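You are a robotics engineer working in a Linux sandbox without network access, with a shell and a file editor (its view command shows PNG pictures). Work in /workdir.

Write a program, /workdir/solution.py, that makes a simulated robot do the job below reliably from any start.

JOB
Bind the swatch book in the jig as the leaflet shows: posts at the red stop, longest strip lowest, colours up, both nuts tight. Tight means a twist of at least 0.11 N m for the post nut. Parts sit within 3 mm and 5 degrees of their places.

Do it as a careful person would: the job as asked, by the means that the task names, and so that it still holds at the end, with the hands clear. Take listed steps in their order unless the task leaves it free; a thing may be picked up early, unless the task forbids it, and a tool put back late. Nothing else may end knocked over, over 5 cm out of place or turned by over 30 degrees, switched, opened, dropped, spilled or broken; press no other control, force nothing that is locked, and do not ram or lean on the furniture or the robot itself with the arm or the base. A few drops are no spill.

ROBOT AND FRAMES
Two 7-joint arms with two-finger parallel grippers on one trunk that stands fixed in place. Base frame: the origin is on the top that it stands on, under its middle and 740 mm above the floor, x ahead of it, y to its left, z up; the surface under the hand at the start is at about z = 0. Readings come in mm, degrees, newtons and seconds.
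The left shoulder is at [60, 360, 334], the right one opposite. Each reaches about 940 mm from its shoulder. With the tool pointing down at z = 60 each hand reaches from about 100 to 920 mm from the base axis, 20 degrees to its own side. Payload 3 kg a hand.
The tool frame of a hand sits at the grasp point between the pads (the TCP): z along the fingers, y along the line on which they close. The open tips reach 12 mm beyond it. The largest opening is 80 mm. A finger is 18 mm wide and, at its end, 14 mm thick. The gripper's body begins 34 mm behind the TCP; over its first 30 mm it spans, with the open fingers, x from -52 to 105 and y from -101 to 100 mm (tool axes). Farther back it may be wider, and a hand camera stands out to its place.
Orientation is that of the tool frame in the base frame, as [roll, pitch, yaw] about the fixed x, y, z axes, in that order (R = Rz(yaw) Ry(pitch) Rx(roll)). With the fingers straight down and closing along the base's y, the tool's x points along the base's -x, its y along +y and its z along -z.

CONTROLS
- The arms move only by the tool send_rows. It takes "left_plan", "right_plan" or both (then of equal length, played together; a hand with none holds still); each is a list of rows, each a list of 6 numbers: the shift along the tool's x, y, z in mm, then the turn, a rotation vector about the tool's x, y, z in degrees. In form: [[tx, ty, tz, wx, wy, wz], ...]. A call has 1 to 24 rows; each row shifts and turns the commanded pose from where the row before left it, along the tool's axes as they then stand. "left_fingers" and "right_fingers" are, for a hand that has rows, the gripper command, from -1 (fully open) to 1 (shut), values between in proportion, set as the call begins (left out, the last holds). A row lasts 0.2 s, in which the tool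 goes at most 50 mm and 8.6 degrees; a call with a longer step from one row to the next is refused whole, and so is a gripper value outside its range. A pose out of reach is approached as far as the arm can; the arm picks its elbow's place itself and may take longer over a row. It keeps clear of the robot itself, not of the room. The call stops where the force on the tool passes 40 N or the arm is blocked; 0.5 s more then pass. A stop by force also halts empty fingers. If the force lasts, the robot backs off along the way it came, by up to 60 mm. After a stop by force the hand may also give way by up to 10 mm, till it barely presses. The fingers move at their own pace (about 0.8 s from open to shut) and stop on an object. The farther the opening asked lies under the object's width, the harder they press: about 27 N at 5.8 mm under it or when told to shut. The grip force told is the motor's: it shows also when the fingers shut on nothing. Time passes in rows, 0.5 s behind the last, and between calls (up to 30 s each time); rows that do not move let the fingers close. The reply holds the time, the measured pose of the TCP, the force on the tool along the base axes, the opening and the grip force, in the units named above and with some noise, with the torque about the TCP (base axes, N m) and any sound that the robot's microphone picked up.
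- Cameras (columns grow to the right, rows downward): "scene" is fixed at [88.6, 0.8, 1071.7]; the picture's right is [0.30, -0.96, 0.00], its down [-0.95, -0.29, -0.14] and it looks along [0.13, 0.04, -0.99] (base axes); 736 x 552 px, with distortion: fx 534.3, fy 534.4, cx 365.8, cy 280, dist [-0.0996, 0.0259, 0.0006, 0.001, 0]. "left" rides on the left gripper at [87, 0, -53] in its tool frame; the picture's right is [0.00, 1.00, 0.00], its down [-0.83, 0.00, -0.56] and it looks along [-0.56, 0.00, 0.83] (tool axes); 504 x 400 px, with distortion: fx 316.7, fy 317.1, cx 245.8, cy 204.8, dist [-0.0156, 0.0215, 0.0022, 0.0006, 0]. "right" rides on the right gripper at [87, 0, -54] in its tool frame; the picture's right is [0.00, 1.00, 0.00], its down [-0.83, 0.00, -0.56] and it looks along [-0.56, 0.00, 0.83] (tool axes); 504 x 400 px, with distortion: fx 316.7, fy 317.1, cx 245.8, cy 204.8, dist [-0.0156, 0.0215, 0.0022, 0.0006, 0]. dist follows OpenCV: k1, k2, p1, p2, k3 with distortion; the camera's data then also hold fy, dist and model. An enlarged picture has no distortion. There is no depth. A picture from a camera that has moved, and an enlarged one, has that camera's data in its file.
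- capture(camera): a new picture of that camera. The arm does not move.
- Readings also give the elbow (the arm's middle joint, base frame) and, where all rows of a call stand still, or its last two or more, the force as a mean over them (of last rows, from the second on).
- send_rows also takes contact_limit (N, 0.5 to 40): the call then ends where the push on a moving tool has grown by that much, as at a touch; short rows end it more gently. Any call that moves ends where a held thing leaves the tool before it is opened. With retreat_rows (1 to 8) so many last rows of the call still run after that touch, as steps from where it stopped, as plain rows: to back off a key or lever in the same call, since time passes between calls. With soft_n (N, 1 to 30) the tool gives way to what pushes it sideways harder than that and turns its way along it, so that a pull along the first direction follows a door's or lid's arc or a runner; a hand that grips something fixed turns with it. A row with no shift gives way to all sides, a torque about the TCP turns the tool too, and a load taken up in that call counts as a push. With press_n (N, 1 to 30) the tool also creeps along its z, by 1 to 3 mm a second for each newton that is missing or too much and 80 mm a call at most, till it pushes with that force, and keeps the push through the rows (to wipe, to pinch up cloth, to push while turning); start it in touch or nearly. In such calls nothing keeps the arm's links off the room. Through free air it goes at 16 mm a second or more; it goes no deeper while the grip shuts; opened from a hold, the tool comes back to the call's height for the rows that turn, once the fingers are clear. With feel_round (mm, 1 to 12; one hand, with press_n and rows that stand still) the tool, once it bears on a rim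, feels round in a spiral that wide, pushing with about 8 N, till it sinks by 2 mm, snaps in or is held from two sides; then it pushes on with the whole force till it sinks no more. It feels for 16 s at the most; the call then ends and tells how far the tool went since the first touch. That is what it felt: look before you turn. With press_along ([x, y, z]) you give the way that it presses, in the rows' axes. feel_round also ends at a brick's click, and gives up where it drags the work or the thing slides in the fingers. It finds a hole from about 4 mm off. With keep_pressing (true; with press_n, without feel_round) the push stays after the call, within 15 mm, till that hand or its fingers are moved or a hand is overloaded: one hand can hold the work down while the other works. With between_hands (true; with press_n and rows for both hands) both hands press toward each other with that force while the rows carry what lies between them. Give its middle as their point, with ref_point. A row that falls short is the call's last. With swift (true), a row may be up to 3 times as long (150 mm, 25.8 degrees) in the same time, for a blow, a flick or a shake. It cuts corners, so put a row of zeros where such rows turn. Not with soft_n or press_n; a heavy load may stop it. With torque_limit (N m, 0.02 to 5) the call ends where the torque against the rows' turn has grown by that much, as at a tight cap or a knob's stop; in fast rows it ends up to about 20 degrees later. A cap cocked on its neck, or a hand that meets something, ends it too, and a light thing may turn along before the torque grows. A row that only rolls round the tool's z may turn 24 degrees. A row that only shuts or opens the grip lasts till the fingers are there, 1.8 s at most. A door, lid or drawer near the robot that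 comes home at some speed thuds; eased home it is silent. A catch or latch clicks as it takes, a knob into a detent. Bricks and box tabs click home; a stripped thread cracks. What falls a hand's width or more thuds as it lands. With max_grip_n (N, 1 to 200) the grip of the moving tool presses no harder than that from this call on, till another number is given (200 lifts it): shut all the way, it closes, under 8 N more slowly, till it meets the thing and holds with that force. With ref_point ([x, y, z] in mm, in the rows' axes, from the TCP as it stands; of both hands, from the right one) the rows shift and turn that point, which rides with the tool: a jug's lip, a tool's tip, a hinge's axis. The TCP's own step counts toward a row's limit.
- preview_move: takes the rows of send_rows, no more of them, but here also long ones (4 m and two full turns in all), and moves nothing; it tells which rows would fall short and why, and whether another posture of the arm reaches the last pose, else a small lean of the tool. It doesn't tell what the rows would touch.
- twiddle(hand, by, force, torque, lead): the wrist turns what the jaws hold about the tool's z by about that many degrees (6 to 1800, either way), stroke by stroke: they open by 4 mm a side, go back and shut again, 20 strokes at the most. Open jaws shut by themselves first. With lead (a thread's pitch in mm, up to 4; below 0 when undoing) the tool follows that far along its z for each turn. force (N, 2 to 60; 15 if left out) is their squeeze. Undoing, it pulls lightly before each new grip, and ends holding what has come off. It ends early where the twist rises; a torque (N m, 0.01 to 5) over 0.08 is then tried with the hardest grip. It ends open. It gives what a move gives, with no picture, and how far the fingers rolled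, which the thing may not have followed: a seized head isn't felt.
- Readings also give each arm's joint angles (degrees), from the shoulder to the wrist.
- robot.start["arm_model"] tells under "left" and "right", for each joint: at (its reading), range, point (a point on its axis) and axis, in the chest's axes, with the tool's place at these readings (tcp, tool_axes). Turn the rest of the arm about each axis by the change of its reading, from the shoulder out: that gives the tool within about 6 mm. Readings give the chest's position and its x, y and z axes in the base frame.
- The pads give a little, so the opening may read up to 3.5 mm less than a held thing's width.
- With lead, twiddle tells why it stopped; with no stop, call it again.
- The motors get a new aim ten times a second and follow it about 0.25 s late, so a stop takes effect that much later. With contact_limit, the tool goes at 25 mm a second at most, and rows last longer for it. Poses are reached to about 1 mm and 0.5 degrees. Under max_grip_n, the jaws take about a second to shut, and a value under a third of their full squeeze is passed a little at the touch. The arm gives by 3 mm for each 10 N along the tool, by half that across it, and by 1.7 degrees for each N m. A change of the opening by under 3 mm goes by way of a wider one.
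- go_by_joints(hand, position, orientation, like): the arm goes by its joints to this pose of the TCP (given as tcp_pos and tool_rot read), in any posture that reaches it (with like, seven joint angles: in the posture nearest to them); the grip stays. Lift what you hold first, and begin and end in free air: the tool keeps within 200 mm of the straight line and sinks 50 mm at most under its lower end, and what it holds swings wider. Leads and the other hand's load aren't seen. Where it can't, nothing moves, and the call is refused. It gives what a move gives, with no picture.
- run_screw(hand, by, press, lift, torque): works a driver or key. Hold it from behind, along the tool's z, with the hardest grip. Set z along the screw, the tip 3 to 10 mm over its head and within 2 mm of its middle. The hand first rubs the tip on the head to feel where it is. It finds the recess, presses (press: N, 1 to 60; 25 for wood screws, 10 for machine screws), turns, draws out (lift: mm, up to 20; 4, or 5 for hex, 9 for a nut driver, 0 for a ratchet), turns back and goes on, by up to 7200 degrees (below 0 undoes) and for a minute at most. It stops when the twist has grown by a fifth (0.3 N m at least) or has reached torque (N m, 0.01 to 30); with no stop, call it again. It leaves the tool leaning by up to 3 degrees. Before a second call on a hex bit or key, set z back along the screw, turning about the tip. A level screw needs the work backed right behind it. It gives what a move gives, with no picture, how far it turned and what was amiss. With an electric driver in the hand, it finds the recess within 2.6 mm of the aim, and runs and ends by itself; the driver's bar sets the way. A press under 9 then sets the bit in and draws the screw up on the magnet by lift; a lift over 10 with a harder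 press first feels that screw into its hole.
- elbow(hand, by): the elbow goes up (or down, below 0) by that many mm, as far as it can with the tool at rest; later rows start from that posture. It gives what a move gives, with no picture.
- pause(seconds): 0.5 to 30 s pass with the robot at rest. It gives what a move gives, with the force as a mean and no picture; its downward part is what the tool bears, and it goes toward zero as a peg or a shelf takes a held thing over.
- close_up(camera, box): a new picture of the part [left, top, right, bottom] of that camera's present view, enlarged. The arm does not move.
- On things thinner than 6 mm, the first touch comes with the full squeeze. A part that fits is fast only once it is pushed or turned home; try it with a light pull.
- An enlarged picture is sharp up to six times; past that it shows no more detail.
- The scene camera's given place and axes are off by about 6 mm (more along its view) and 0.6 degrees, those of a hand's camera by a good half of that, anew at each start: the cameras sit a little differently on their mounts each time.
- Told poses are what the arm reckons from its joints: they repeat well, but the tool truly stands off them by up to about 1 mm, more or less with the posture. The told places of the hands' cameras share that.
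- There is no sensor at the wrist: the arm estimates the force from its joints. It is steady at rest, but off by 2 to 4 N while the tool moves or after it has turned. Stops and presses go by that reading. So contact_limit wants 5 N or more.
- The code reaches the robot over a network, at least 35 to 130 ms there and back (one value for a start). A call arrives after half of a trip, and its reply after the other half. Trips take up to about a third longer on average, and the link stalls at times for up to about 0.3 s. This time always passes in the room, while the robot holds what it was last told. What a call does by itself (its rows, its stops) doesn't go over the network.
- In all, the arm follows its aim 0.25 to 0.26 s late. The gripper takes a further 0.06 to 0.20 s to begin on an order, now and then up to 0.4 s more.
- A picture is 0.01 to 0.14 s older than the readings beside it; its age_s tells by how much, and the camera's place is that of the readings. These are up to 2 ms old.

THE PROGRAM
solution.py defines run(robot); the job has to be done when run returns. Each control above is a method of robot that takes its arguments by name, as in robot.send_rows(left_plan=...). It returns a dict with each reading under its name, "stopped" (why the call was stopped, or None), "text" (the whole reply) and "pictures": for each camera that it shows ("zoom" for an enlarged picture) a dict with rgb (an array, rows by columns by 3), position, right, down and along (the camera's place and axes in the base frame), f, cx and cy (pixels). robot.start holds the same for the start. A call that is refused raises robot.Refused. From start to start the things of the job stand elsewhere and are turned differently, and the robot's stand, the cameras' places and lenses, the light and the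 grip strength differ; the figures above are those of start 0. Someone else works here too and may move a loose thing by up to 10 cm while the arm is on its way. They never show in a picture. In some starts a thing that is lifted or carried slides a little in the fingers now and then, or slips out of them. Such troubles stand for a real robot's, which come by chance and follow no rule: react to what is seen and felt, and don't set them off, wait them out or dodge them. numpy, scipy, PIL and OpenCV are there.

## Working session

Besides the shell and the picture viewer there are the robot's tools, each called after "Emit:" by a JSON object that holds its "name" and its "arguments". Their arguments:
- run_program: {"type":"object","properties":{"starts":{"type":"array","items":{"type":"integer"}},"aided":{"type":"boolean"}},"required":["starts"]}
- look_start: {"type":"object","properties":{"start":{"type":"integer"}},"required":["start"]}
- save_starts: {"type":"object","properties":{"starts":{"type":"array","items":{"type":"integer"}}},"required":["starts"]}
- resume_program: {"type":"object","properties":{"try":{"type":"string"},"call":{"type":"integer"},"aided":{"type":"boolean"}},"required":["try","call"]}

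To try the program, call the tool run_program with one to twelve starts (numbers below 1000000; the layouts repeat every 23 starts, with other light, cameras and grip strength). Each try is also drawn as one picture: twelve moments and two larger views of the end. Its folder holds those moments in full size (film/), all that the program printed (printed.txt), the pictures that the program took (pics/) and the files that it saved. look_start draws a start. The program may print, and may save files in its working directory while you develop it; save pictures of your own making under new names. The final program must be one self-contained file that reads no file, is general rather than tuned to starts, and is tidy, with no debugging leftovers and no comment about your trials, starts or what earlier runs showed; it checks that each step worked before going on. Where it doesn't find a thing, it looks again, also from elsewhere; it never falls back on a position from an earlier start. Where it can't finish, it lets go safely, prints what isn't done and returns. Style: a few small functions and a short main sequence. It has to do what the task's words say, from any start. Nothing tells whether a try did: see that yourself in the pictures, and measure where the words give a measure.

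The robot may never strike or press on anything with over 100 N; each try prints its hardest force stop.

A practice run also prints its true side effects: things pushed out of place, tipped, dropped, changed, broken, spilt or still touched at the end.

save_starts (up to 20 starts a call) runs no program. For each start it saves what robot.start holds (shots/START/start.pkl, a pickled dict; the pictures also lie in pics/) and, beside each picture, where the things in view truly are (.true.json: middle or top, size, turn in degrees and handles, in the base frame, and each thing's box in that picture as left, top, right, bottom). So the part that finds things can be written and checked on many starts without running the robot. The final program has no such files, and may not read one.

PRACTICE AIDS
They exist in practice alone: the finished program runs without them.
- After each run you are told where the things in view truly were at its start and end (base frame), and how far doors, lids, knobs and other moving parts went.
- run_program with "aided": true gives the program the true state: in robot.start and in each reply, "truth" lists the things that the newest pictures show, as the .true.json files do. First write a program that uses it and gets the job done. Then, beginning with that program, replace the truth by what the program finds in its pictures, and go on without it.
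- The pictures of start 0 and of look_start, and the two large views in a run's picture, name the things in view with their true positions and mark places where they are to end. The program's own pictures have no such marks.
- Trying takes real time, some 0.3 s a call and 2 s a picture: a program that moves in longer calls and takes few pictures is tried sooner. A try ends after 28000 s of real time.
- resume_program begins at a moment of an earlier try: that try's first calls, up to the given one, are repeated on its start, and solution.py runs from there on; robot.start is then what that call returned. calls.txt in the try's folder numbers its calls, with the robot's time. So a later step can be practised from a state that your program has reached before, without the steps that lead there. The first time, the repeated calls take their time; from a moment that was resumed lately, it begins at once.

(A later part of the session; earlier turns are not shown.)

View /workdir/runs/049_start44/film.png

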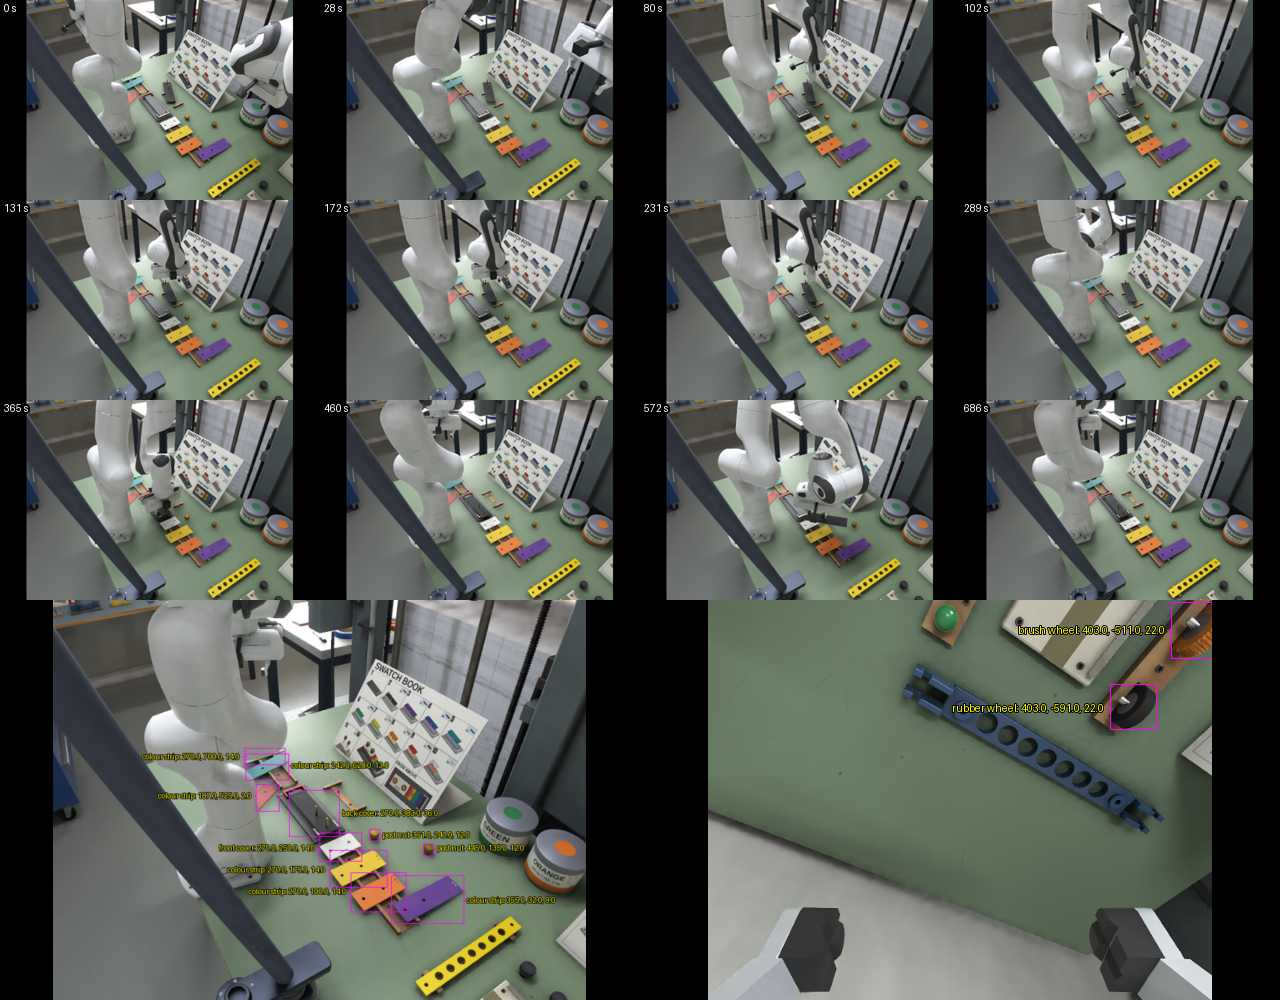

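```bash
cd /workdir && cat dev/hooks.py && wc -l src/*.py && cat src/a_head.py src/b_vision.py
```

```text
# ---- practice-only logging
import pickle as _pk, sys as _sys, time as _time
np.set_printoptions(precision=2, suppress=True, linewidth=220)
_LOG = open('log.txt', 'w'); _N = [0]; _T = [0]
def dbg(*a):
    print(f'[{_N[0]} {_T[0]:.0f}s]', *a, file=_LOG, flush=True)
def PV(T): return None if T is None else np.r_[T[:3, 3], heading(T), np.degrees(np.arccos(np.clip(T[2, 2], -1, 1)))]
class _Spy:
    def __init__(s, r): s._r = r; s.start = r.start; s.Refused = r.Refused
    def __getattr__(s, n):
        def f(**k):
            _N[0] += 1
            fr = _sys._getframe(1); who = []
            while fr and len(who) < 4: who.append(fr.f_code.co_name); fr = fr.f_back
            try: r = getattr(s._r, n)(**k)
            except s._r.Refused as e:
                dbg('  REFUSED', n, e); raise
            _T[0] = r.get('t', _T[0])
            h = k.get('hand') or ('left' if 'left_plan' in k else 'right')
            if n == 'preview_move': dbg('  preview', h, r['text'][:230])
            elif n in ('close_up', 'capture'):
                s.truth = r.get('truth')
                if s.truth: print(_N[0], [(t['name'][:4] + str(max(t['size'])), t.get('centre'), t.get('yaw'), t.get('tilt')) for t in s.truth if t['name'] in ('back cover', 'front cover', 'colour strip', 'post nut')], file=open('truth.txt', 'a'))
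            else:
                extra = [l for l in r['text'].split('\n') if not l.startswith(('t:', 'left_', 'right_', 'chest', 'left joints', 'right joints'))]
                dbg('  ', '<'.join(w for w in who if w not in ('move', '_run', 'run', 'g', '<genexpr>', '<module>')), h[0], r[h + '_tcp_pos'], r[h + '_tool_rot'], 'F', r[h + '_ft_force'], 'w', r[h + '_gripper_width'], 'q', [round(q) for q in r[h + '_joint angles']], {a: b for a, b in k.items() if not a.endswith(('plan', 'fingers')) and a not in ('hand', 'position', 'orientation', 'like')} or '', extra or '', 'STOP' if r.get('stopped') else '')
            return r
        return f
_vi = View.__init__
def _vinit(self, picture, camera, balance, fingers=()):
    _vi(self, picture, camera, balance, fingers); self.n = _N[0]
    _pk.dump((picture, camera, balance, fingers), open(f'v{_N[0]:03d}.pkl', 'wb'))
View.__init__ = _vinit
_fo = fit_outline; _bf = best_fit; _deep = [0]; _FITS = open('fits.pkl', 'wb')
def _note(view, outline, fit, guess):
    if fit.pose is None: return
    fr = _sys._getframe(2); who = fr.f_code.co_name
    if who == 'fit_nut': return
    if who == '<genexpr>' and fr.f_back.f_code.co_name == 'fit_part':
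        who = _CALLER.f_code.co_name + ' ' + fr.f_locals['part'].name + ' UNDER' * (fr.f_locals['part'].paint == 'underside')
        if who.startswith('find_part') and fit.quality < .55: return
        if who.startswith('sight') and _CALLER.f_locals['part'].name != fr.f_locals['part'].name: return
    dbg('  FIT', who, 'view', view.n, PV(fit.pose), 'q %.2f' % fit.quality, 'moved', between(guess, fit.pose) if guess is not None else '')
    _pk.dump((view.n, who, fit.quality, fit.pose, guess, np.vstack([view.project(apply(fit.pose, e[:, :3])) for e, _ in outline(apply(inverse(fit.pose), view.camera[:3, 3]))])), _FITS); _FITS.flush()
def fit_outline(view, outline, guess, *a):
    fit = _fo(view, outline, guess, *a)
    if not _deep[0]: _note(view, outline, fit, guess)
    return fit
def best_fit(view, outline, guesses, *a):
    guesses = list(guesses)
    _deep[0] += 1; fit = _bf(view, outline, guesses, *a); _deep[0] -= 1
    _note(view, outline, fit, guesses[0] if guesses else None); return fit
_fp = fit_part
def fit_part(view, part, guesses, *a):
    if _sys._getframe(1).f_code.co_name != 'fit_part': _fp.__globals__['_CALLER'] = _sys._getframe(1)
    fit = _fp(view, part, guesses, *a)
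    if part in NUTS and fit: (lambda: _note(view, nut_outline, fit, guesses[0]))()
    return fit
def _show(x):
    if isinstance(x, np.ndarray): return str(PV(x)) if x.shape == (4, 4) else str(x)
    if isinstance(x, Arm): return x.side + str(x.posture)
    if isinstance(x, Part): return x.name
    if isinstance(x, (float, np.floating)): return '%.1f' % x
    if isinstance(x, tuple): return '(' + ' '.join(map(_show, x)) + ')'
    return '' if isinstance(x, (Bench, View, list)) else str(x)
def _trace(name):
    f = globals()[name]
    def g(*a, **k):
        if _sys._getframe(1).f_code.co_name in ('free_spot', 'clearing'): return f(*a, **k)
        if name == 'bind': dbg('=====', a[1].name)
        r = f(*a, **k); dbg('>>', name, *[_show(x) for x in a if isinstance(x, (Arm, Part))], '->', _show(r)); return r
    globals()[name] = g
for _n in 'bind choose pick free_spot set_down look_at_book lay_in_jig thread screw_on try_nut turn_tight slide clearing tipping tip_over make_room lay_flat flattening hand_over'.split():
    if _n in globals(): _trace(_n)
_run = run
def run(robot):
    t = _time.process_time()
    try: _run(_Spy(robot))
    finally: dbg('cpu', _time.process_time() - t)
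  137 src/a_head.py
  365 src/b_vision.py
  216 src/c_arm.py
  181 src/d_bench.py
  279 src/e_plan.py
  348 src/f_task.py
 1526 total
"""Binds the swatch book: back cover into the jig, strips and front cover onto its posts, two nuts.

Lengths are in mm, angles in degrees; a pose is a 4 x 4 matrix in the base frame. The frame of a
plate sits in the middle of its top face, x pointing to the end with the holes. The jig's frame
sits on the table, x pointing to the red stop. A nut's frame sits in the middle of its foot.
"""
from collections import namedtuple
from itertools import product

import cv2
import numpy as np
from scipy.ndimage import gaussian_filter1d
from scipy.spatial import KDTree
from scipy.spatial.transform import Rotation

Part = namedtuple("Part", "name paint length")
PLATES = [Part("back cover", "black", 176), Part("purple strip", "purple", 165),
          Part("blue strip", "blue", 154), Part("teal strip", "teal", 143),
          Part("green strip", "green", 132), Part("yellow strip", "yellow", 121),
          Part("orange strip", "orange", 110), Part("red strip", "red", 99),
          Part("front cover", "white", 88)]
NUTS = [Part("first nut", "brass", 23.4), Part("second nut", "brass", 23.4)]
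BACK, FRONT = PLATES[0], PLATES[-1]
WIDTH, THICK = 50.0, 3.0
HOLES, HOLE_RADIUS = (16.0, 68.0), 3.5          # measured from the end of a plate
POST_HEIGHT = 34.0                              # above the back cover
BED_HEIGHT, STOP_HEIGHT = 16.0, 19.4
RAIL_HEIGHT, BOARD_HEIGHT = 12.0, 3.0           # of the racks at both ends of the jig and the rest behind it
NUT_PROFILE = ((8.5, 0), (8.5, 4), (11.7, 11), (11.7, 21.5), (10.5, 23))    # radius, height
NUT_MIDDLE, NUT_KNURL = 11.6, 16.0              # heights above its foot
NUT_HOLD = 19.0                                 # of the TCP above its foot, as it is turned
WORK_AREA = (560.0, 330.0)                      # how far parts may lie from the jig, along and across it
PITCH, TWIST = 1.0, 0.16                        # of the thread; N m to which a nut is tightened

TRIES = 20                                      # at each part, set-downs and slides included
AIMS = ((0, 0), (0, 0), (0, 1.6), (0, -1.6), (1.6, 0), (-1.6, 0))           # tried in turn over a post
RUB = (2.5, 3.0)                                # how far the back cover is rubbed along and across the jig
CARRY = 90.0                                    # height of the TCP on its way
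DETOUR = 60.0                                   # cost of setting a part down for another grip
BLOCKED = 1000.0                                # cost of a grip that the fingers cannot get to
FLOORS = (0, 9, 20, 31, 43)                     # heights at which a stray part is sought
# Rounds of looking over the table: x and z of the TCP, lean of the tool, and the places along y.
LOOKOUTS = ((360, 440, 27, (640, 330, 20, -290)), (330, 380, 42, (760, 460, 160, -140, -440)),
            (430, 330, 22, (-420, -180, 60, 300, 540, 780)))
TIPPING = 70.0                                  # turn of the hand that sets a toppled nut up
PRESS_OPENING = 16.0                            # of the fingers as they slide a plate
NUT_OPENING = 46.0                              # as they come to a nut on its post, or leave it
FINGER_TIP, FINGER_THICK = 12.0, 14.2
HAND = ((0, 75, -60), (0, -75, -60), (85, 0, -60), (-28, 0, -60))           # its ends, its camera, its back
COLUMN_RADIUS = 129.0                           # how far those points keep from the axis of the arm's base
# Edges of the finger at +y as its camera sees them, y counted from the face of the pad.
FINGER_EDGES = (((6.4, 9, 11.55), (6.4, 1, 11.55)), ((8.8, 14.15, -4), (8.8, 14.1, 7)),
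                ((-8.8, 0, 0), (-8.8, 0, -5.2)), ((-8.8, 1, -5.67), (-8.8, 7, -5.67)),
                ((9, 22.9, -17), (9, 16, -7)), ((-9, 8.42, -7), (-9, 13.53, -17)))

TABLE_RGB = np.array([0.87, 1.0, 0.81])
# Ranges of hue, saturation and brightness (that of the table nearby is 1).
PAINTS = {"table": ((65, 150), (0.10, 0.31), (0, 9)), "red": ((-20, 12), (0.35, 1), (0.3, 9)),
          "orange": ((13, 28), (0.5, 1), (0.8, 9)), "yellow": ((38, 62), (0.45, 1), (0.9, 9)),
          "green": ((95, 140), (0.31, 1), (0.6, 9)), "teal": ((160, 198), (0.3, 1), (0.4, 9)),
          "blue": ((205, 245), (0.3, 1), (0.4, 9)), "purple": ((250, 300), (0.22, 1), (0.3, 9)),
          "brass": ((33, 62), (0.38, 1), (0, 9)),
          "black": ((-40, 320), (0, 0.2), (0, 0.62)), "grey": ((-40, 320), (0, 0.12), (0.5, 1.3)),
          "white": ((-40, 320), (0, 0.13), (1.15, 9)), "underside": ((-40, 320), (0, 0.14), (0.9, 9)),
          "paper": ((25, 75), (0.04, 0.2), (0.95, 9))}


class Unfinished(Exception):
    """A step could not be done."""


# ---------------------------------------------------------------- geometry

def shift(x=0.0, y=0.0, z=0.0):
    pose = np.eye(4)
    pose[:3, 3] = x, y, z
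    return pose


def turn(x=0.0, y=0.0, z=0.0):
    pose = np.eye(4)
    pose[:3, :3] = Rotation.from_rotvec([x, y, z], degrees=True).as_matrix()
    return pose


def inverse(pose):
    return np.linalg.inv(pose)


def apply(pose, points):
    return np.asarray(points, float) @ pose[:3, :3].T + pose[:3, 3]


def between(first, second):
    """Shift and rotation vector that lead from one pose to another, in the axes of the first."""
    step = inverse(first) @ second
    return np.r_[step[:3, 3], Rotation.from_matrix(step[:3, :3]).as_rotvec(degrees=True)]


def heading(pose):
    return np.degrees(np.arctan2(-pose[0, 1], pose[1, 1]))


def tilt(pose):
    return np.degrees(np.arccos(min(1.0, abs(pose[2, 2]))))


def level(pose, z=None):
    return shift(pose[0, 3], pose[1, 3], pose[2, 3] if z is None else z) @ turn(z=heading(pose))


def raised(pose, z=CARRY):
    return shift(z=max(0.0, z - pose[2, 3])) @ pose


def close(first, second, distance, angle):
    way = between(first, second)
    return np.linalg.norm(way[:3]) < distance and np.linalg.norm(way[3:]) < angle


def wrap(angle, middle=0.0):
    return (angle - middle + 180) % 360 - 180 + middle


def grid(xs, ys, zs=(0.0,)):
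    return np.stack(np.meshgrid(xs, ys, zs, indexing="ij"), -1).reshape(-1, 3).astype(float)


def upper_face(plate):
    """The frame of whichever face of a plate is up."""
    return plate if plate[2, 2] > 0 else plate @ FLIP


DOWN = turn(y=180)
FLIP = shift(z=-THICK) @ turn(x=180)                        # from one face of a plate to the other
BRASSY_STEPS = grid((-33, -11), (-25, 25), (12, 18))        # what shows of the bound yellow and orange strips


# ---------------------------------------------------------------- pictures

class View:
    """An undistorted picture, the pose of its camera, and which of its pixels the robot hides."""

    def __init__(self, picture, camera, balance, blocks):
        self.rgb = picture["rgb"].astype(np.float32) * np.float32(balance)
        self.focal, self.centre = picture["f"], np.array([picture["cx"], picture["cy"]])
        self.camera = camera
        self.smooth = cv2.GaussianBlur(self.rgb, (0, 0), 0.8)
        self.clear = np.pad(np.ones_like(self.rgb[2:-2, 2:-2, 0]), 2)
        for corners in blocks:
            self.hide(corners)
        self.hsv = cv2.cvtColor(self.smooth, cv2.COLOR_RGB2HSV)
        self.hsv[..., 0] = wrap(self.hsv[..., 0], 140)
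        self.hsv[..., 2] /= 255
        self.hsv[..., 2] /= self.table_light()

    def hide(self, points):
        hull = cv2.convexHull(np.int32(np.clip(self.project(points), -1e4, 1e4)))
        cv2.fillConvexPoly(self.clear, hull, 0)
        cv2.polylines(self.clear, [hull], True, 0, 5)

    def table_light(self):
        """The brightness of the table round each pixel."""
        table, value = self.paint("table"), self.hsv[..., 2]
        mean = ((table * value).sum() + 0.5) / (table.sum() + 1)
        spread = [cv2.blur(cv2.blur(image, (61, 61)), (61, 61)) for image in (table * value, table)]
        return (spread[0] + 0.02 * mean) / (spread[1] + 0.02)

    def paint(self, name, any_light=False):
        hue, saturation, brightness = PAINTS[name]
        low, high = np.array([hue, saturation, (0, 9) if any_light else brightness], np.float32).T
        return cv2.inRange(self.hsv, low, high) / np.float32(255) * self.clear

    def project(self, points):
        local = apply(inverse(self.camera), points)
        return local[..., :2] / np.maximum(local[..., 2:], 1) * self.focal + self.centre

    def in_line(self, first, second):
        """Whether two places lie within 18 mm of one line of sight."""
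        ray, other = (pose[:3, 3] - self.camera[:3, 3] for pose in (first, second))
        return np.linalg.norm(np.cross(ray, other)) < 18 * np.linalg.norm(ray)

    def shows(self, image, points):
        """The values of an image of this view at points of the room; 0 outside it."""
        return sample(image, self.project(points))


def sample(image, pixels):
    pixels = np.clip(pixels, -1e4, 1e4).astype(np.float32)
    if pixels.ndim == 2:
        return sample(image, pixels[None])[0]
    return cv2.remap(image, pixels[..., 0], pixels[..., 1], cv2.INTER_LINEAR)


def white_balance(picture):
    """Gains that give the table its own colour."""
    rgb = cv2.GaussianBlur(picture["rgb"].astype(np.float32), (0, 0), 1.5)
    table = cv2.inRange(cv2.cvtColor(rgb, cv2.COLOR_RGB2HSV), (58, 0.11, 40), (170, 0.45, 245)) > 0
    if table.mean() < 0.05:
        return np.ones(3)
    colour = np.median(rgb[table], axis=0)
    return TABLE_RGB * colour[1] / colour


# ---------------------------------------------------------------- outlines
# An outline is a function of the eye's place in the thing's frame. It gives groups of edge points
# (point, tangent, drop to the other edge of a side face in sight), each group with its paint.

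def line(start, end, count):
    start, end = np.array(start, float), np.array(end, float)
    steps = (np.arange(count)[:, None] + 1) / (count + 1)
    tangent = (end - start) / np.linalg.norm(end - start)
    return np.c_[start + steps * (end - start), np.tile(tangent, (count, 1)), np.zeros(count)]


def with_sides(edges, eye, height):
    outward = np.cross(edges[:, 3:6], (0, 0, 1))
    edges[:, 6] = height * (((eye - edges[:, :3]) * outward).sum(1) > 0)
    return edges


def at_foot(edges):
    """Moves edge points down their side faces, to where a plate stands out against what is behind it."""
    return edges - edges[:, 6:] * (0, 0, 1, 0, 0, 0, 2)


def polygon(corners, z, spacing):
    sides = zip(corners, corners[1:] + corners[:1])
    return np.vstack([line((*a, z), (*b, z), max(1, int(np.hypot(*np.subtract(a, b)) / spacing)))
                      for a, b in sides])


def rectangle(length, width, z, spacing):
    x, y = length / 2, width / 2
    return polygon([(-x, -y), (x, -y), (x, y), (-x, y)], z, spacing)


def ring(x, z, radius, count):
    angle = np.linspace(0, -2 * np.pi, count, endpoint=False)
    cos, sin, zero = np.cos(angle), np.sin(angle), np.zeros(count)
    return np.c_[x + radius * cos, radius * sin, z + zero, sin, -cos, zero, zero]


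def silhouette(profile, x, eye, count):
    """Edge points round an upright turned part."""
    points = np.vstack([ring(x, z, radius, 48)[:, :3] for radius, z in profile])
    ahead = points.mean(0) - eye
    right = np.cross(ahead, (0.01, 0.02, 1))
    axes = np.array([right, np.cross(ahead, right), ahead])
    seen = (points - eye) @ (axes.T / np.linalg.norm(axes, axis=1))
    flat = seen[:, :2] / seen[:, 2:]
    hull = cv2.convexHull(np.float32(1000 * flat), clockwise=True, returnPoints=False).ravel()
    hull = np.r_[hull, hull[0]]
    run = np.r_[0, np.cumsum(np.linalg.norm(np.diff(flat[hull], axis=0), axis=1))]
    at = np.linspace(0, run[-1], count, endpoint=False)
    here, onward = (np.stack([np.interp(s, run, axis) for axis in points[hull].T], 1)
                    for s in (at, at + run[-1] / 300))
    tangent = (onward - here) / np.linalg.norm(onward - here, axis=1, keepdims=True)
    return np.c_[here, tangent, np.zeros(count)]


def hole_places(plate):
    return [plate.length / 2 - distance for distance in HOLES]


def posts_outline(covered, places):
    profile = ((3, covered), (3, POST_HEIGHT - 5), (1.7, POST_HEIGHT))
    return lambda eye: [(silhouette(profile, x, eye, 30), "brass") for x in places]


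def plate_outline(plate):
    def outline(eye):
        rim = at_foot(with_sides(rectangle(plate.length, WIDTH, 0, 3), eye, THICK))
        if plate is BACK:
            return [(rim, plate.paint)] + posts_outline(0, hole_places(BACK))(eye)
        holes = [with_sides(ring(x, 0, HOLE_RADIUS, 16), eye, THICK) for x in hole_places(plate)]
        return [(edges, plate.paint) for edges in [rim] + holes]
    return outline


def jig_outline(eye):
    half = [(95.8, 30.85), (70.1, 30.85), (70.1, 25.85), (88.8, 25.85)]
    red = polygon(half + [(x, -y) for x, y in reversed(half)], STOP_HEIGHT, 2.5)
    grey = red * (-1, -1, 1, -1, -1, 1, 1)
    return [(with_sides(rectangle(209.6, 90, 6.8, 8), eye, 7), None),
            (with_sides(rectangle(169.6, 39.6, BED_HEIGHT, 8), eye, 9), None),
            (with_sides(red, eye, 12), "red"), (with_sides(grey, eye, 12), None)]


def nut_outline(eye):
    return [(silhouette(NUT_PROFILE, 0, eye, 60), "brass")]


def fingers_outline(opening):
    right = np.vstack([line(start, end, 10) for start, end in FINGER_EDGES])
    right[:, 1] += opening / 2
    return lambda eye: [(right, None), (right * (1, -1, 1, -1, 1, -1, 1), None)]


ARM_FOOT = np.r_[ring(0, 0, 80, 24), ring(0, 40, 76, 24)][:, :3]


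def finger_blocks(tool, opening):
    """The corners of the tip and of the shank of either finger."""
    tip = grid((-9, 9), (0, 14.5), (-6, 12))
    shank = np.r_[grid((-10, 10), (7, 15.5), [-5]), grid((-11, 11), (22, 36), [-34])]
    return [apply(tool, (block + (0, opening / 2, 0)) * (1, side, 1))
            for block in (tip, shank) for side in (1, -1)]


# ---------------------------------------------------------------- fitting outlines to pictures

Fit = namedtuple("Fit", "pose quality support")


def find_edges(view, pose, edges, inside, reach):
    """Seeks each edge point's edge across the outline: gives pixel, normal and whether found."""
    points = apply(pose, edges[:, :3])
    pixels = view.project(points)
    along = view.project(points + 0.05 * edges[:, 3:6] @ pose[:3, :3].T) - pixels
    normal = along[:, ::-1] * (-1, 1) / (np.linalg.norm(along, axis=1, keepdims=True) + 1e-9)
    steps = np.arange(-np.ceil(reach) - 1, np.ceil(reach) + 1.1, 0.5)
    track = pixels[:, None] + steps[:, None] * normal[:, None]
    slope = gaussian_filter1d(np.sqrt(sample(view.smooth, track) + 10), 1.0, axis=1, order=1)
    slope = np.linalg.norm(slope, axis=2)
    before, at, after = slope[:, :-2], slope[:, 1:-1], slope[:, 2:]
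    track, steps = track[:, 1:-1], steps[1:-1]
    score = np.sqrt(at) * (at >= before) * (at > after) * (at > 0.06) * (sample(view.clear, track) > 0.9)
    score *= 1 - 0.4 * (steps / steps[-1]) ** 2
    if inside is not None:
        score *= 0.3 + sample(inside, track - 2 * normal[:, None]) * (
            1 - 0.5 * sample(inside, track + 2 * normal[:, None]))
    best = np.arange(len(edges)), score.argmax(1)
    peak = (before - after)[best] / np.minimum((before - 2 * at + after)[best], -1e-9) / 4
    return track[best] + np.clip(peak, -0.25, 0.25)[:, None] * normal, normal, score[best] > 0


def misses(view, pose, edges, targets, normal):
    """By how many pixels each point misses its edge, and how that changes with the pose."""
    upper, lower = edges[:, :3], edges[:, :3] - edges[:, 6:] * (0, 0, 1)
    miss = [((view.project(apply(pose, points)) - targets) * normal).sum(1) for points in (upper, lower)]
    is_lower = abs(miss[1]) < abs(miss[0])
    points, miss = np.where(is_lower[:, None], lower, upper), np.where(is_lower, miss[1], miss[0])
    nudges = [axis + 0 * points for axis in np.eye(3)]
    nudges += [np.radians(np.cross(axis, points)) for axis in np.eye(3)]
    moved = ((view.project(apply(pose, points + 0.01 * np.array(nudges))) - targets) * normal).sum(2)
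    return miss, np.c_[(moved - miss).T / 0.01, np.ones(len(miss))]


def fit_outline(view, outline, guess, doubt, reach):
    """Moves an outline from a guess onto the picture's edges.

    doubt is how far each of the six coordinates may be off, reach how far off (mm) an edge is
    sought. A seventh unknown takes up the swelling of the outline by blur. The quality is the
    share of the points in sight that end on an edge, as a mean over the groups of the outline.
    The support ranks rival fits: it grows with each group that is seen to fit.
    """
    scale = view.focal / np.linalg.norm(guess[:3, 3] - view.camera[:3, 3])
    finest = max(2.0, 0.6 * scale)
    stiffness = np.diag(np.r_[doubt, 0.4] ** -2.0)
    pose, swelling, paints = guess, 0.0, {None: None}
    for span in np.r_[np.geomspace(max(reach * scale, finest), finest, 5), finest]:
        groups = outline(apply(inverse(pose), view.camera[:3, 3]))
        paints.update({paint: view.paint(paint) for _, paint in groups if paint not in paints})
        finds = [find_edges(view, pose, edges, paints[paint], span) for edges, paint in groups]
        targets, normal, found = (np.concatenate(part) for part in zip(*finds))
        edges = np.vstack([edges for edges, _ in groups])
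        for tolerance in span * np.array([0.6, 0.3, 0.2]):
            miss, slopes = misses(view, pose, edges, targets - swelling * normal, normal)
            weight = found * np.where(edges[:, 6], 0.3, 1) / (1 + (miss / tolerance) ** 2) ** 2
            weighted = slopes.T * weight * (2 / span) ** 2
            pull = stiffness @ np.r_[between(guess, pose), swelling]
            step = -np.linalg.solve(weighted @ slopes + stiffness, weighted @ miss + pull)
            pose, swelling = pose @ shift(*step[:3]) @ turn(*step[3:6]), swelling + step[6]
    in_sight = view.shows(view.clear, apply(pose, edges[:, :3])) > 0.9
    hit = found & in_sight & (abs(miss) < 0.4 * finest)
    cuts = np.cumsum([len(edges) for edges, _ in groups])[:-1]
    shares = [hits.sum() / seen.sum() for hits, seen in zip(np.split(hit, cuts), np.split(in_sight, cuts))
              if seen.mean() > 0.3]
    return Fit(pose, np.mean(shares) if shares else 0.0, sum(shares) - 0.35 * len(shares) - 0.1 * abs(swelling))


def best_fit(view, outline, guesses, doubt, reach):
    fits = [fit_outline(view, outline, guess, doubt, reach) for guess in guesses]
    return max(fits, key=lambda fit: fit.support, default=Fit(None, 0.0, 0.0))


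# ---------------------------------------------------------------- finding things

CELL = 2.5
MAP_X, MAP_Y = np.arange(-60, 620, CELL), np.arange(-700, 1000, CELL)


def from_above(view, image, z):
    """An image of the view, laid onto the level plane at a height."""
    return view.shows(image, grid(MAP_X, MAP_Y, [z]).reshape(len(MAP_X), len(MAP_Y), 3))


def match(layers, z, angles, count, least):
    """The best level poses of a pattern: layers are pairs of a map and a weight function of x, y."""
    cells = np.argwhere(sum(image for image, _ in layers) > 0.5)
    if len(cells) == 0:
        return []
    low, high = cells.min(0), cells.max(0) + 1
    x, y = np.mgrid[-50:51, -50:51] * CELL
    scores = []
    for angle in np.radians(angles):
        along, across = x * np.cos(angle) + y * np.sin(angle), y * np.cos(angle) - x * np.sin(angle)
        scores.append(sum(cv2.filter2D(image[low[0]:high[0], low[1]:high[1]], -1,
                                       np.float32(weights(along, across)), borderType=cv2.BORDER_CONSTANT)
                          for image, weights in layers))
    best, turned, poses = np.max(scores, 0), np.argmax(scores, 0), []
    while len(poses) < count and best.max() > least:
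        i, j = np.unravel_index(best.argmax(), best.shape)
        poses.append(shift(MAP_X[low[0] + i], MAP_Y[low[1] + j], z) @ turn(z=angles[turned[i, j]]))
        best[max(i - 8, 0):i + 9, max(j - 8, 0):j + 9] = 0
    return poses


def patch(length, width, rim=8):
    """Weights that ask for a filled rectangle with an empty rim."""
    def weights(x, y):
        beyond = np.maximum(abs(x) - length / 2, abs(y) - width / 2)
        inner, outer = beyond < 0, (beyond > 2) & (beyond < 2 + rim)
        return inner / inner.sum() - outer / outer.sum()
    return weights


def painted(view, part, pose):
    """The share of the part in sight that has its paint, in light or shade."""
    spots = apply(pose, grid((-5, 0, 5), (-5, 0, 5), (8, 12, 16)) if part in NUTS
                  else grid(np.linspace(-0.45, 0.45, 16) * part.length, (-18, -9, 9, 18)))
    return view.shows(view.paint(part.paint, True), spots).sum() / max(view.shows(view.clear, spots).sum(), 8)


def has_title(view, pose):
    """Whether the print of the front cover shows on a plate; None if that spot is out of sight."""
    spots = apply(pose, grid(range(-7, 14), range(10, 23)))
    light = view.shows(view.rgb[..., 1], spots).reshape(21, 13).mean(0)
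    if view.shows(view.clear, spots).mean() < 0.9:
        return None
    return light[4:10].min() < 0.88 * min(light[:4].max(), light[10:].max())


def lookalikes(part, pose):
    """The poses in which a part covers much the same place."""
    if part not in NUTS:
        return [pose, pose @ turn(z=180)]
    middle = shift(*apply(pose, (0, 0, NUT_MIDDLE)))
    ways = [(0, 0), (0, 180)] + [(yaw, 90) for yaw in range(0, 360, 30)]
    return [middle @ turn(z=yaw) @ turn(y=pitch) @ shift(z=-NUT_MIDDLE) for yaw, pitch in ways]


def fit_nut(view, guess, reach):
    doubt = (reach, reach, 1, 0.3, 0.3, 0.1) if tilt(guess) < 45 else (1, reach, reach, 12, 0.3, 0.1)
    return fit_outline(view, nut_outline, guess, doubt, min(reach, 5))


def fit_part(view, part, guesses, reach=8, least=0.58):
    """The best fit of a part from some guesses, or None if it does not look like that part."""
    if part in NUTS:
        fit = max((fit_nut(view, guess, reach) for guess in guesses),
                  key=lambda fit: fit.support + 0.09 * (fit.pose[2, 2] > 0.7))
        return fit if fit.quality > 0.5 and painted(view, part, fit.pose) > 0.6 else None
    if guesses[0][2, 2] < 0:
        fit = fit_part(view, part._replace(paint="underside"), [guess @ FLIP for guess in guesses], reach, least)
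        return fit and fit._replace(pose=fit.pose @ FLIP)
    fit = max((best_fit(view, plate_outline(part), guesses, span * np.array([1, 1, 0.75, 1.25, 0.75, 0.75]), span)
               for span in (reach, 3)), key=lambda fit: fit.support)
    if fit.quality < (0.45 if part is BACK else least) or fit.pose[2, 3] < -6 or painted(view, part, fit.pose) < 0.5:
        return None
    lowest = apply(fit.pose, rectangle(part.length, WIDTH, -THICK, 3)[:, :3])[:, 2].min()
    return fit._replace(pose=shift(z=max(0.0, -lowest)) @ fit.pose)


def find_part(view, part, floor, overturned):
    """Fits of everything that looks like a part, or like its underside, and lies at about this height."""
    if part in NUTS:
        painting = from_above(view, view.paint(part.paint), floor + 12)
        guesses = match([(painting, patch(20, 20, 14))], floor, [0], 6, 0.4)
    else:
        painting = from_above(view, view.paint("underside" if overturned else part.paint), floor + 9)
        guesses = match([(painting, patch(part.length, WIDTH))], floor + 9, np.arange(0, 180, 6), 3, 0.45)
    fits = [fit_part(view, part, lookalikes(part, guess @ FLIP if overturned else guess)) for guess in guesses]
    fits = [fit for fit in fits if fit and fit.pose[2, 3] < 70]
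    if overturned:
        return [fit for fit in fits if fit.quality > 0.8
                and not any(has_title(view, pose) for pose in lookalikes(part, fit.pose @ FLIP))]
    return [fit for fit in fits
            if (part not in NUTS or fit.quality > 0.65) and (part is not FRONT or has_title(view, fit.pose))]


def find_jig(view):
    def stop(x, y):
        inner = (x > 70) & (x < 97) & (abs(y) < 32) & ((x > 88) | (abs(y) > 25))
        outer = (x > 50) & (x < 112) & (abs(y) < 20) & (abs(x - 92) > 10)
        return inner / inner.sum() - outer / outer.sum()
    dull = np.maximum(view.paint("grey"), view.paint("black"))
    layers = [(from_above(view, view.paint("red"), 15), stop), (from_above(view, dull, 7), patch(210, 90))]
    guesses = [level(pose, 0) for pose in match(layers, 0, np.arange(0, 360, 3), 3, 0.7)]
    fit = best_fit(view, jig_outline, guesses, (5, 5, 0.5, 0.1, 0.1, 3), 4)
    return fit if fit.quality > 0.5 else None
```

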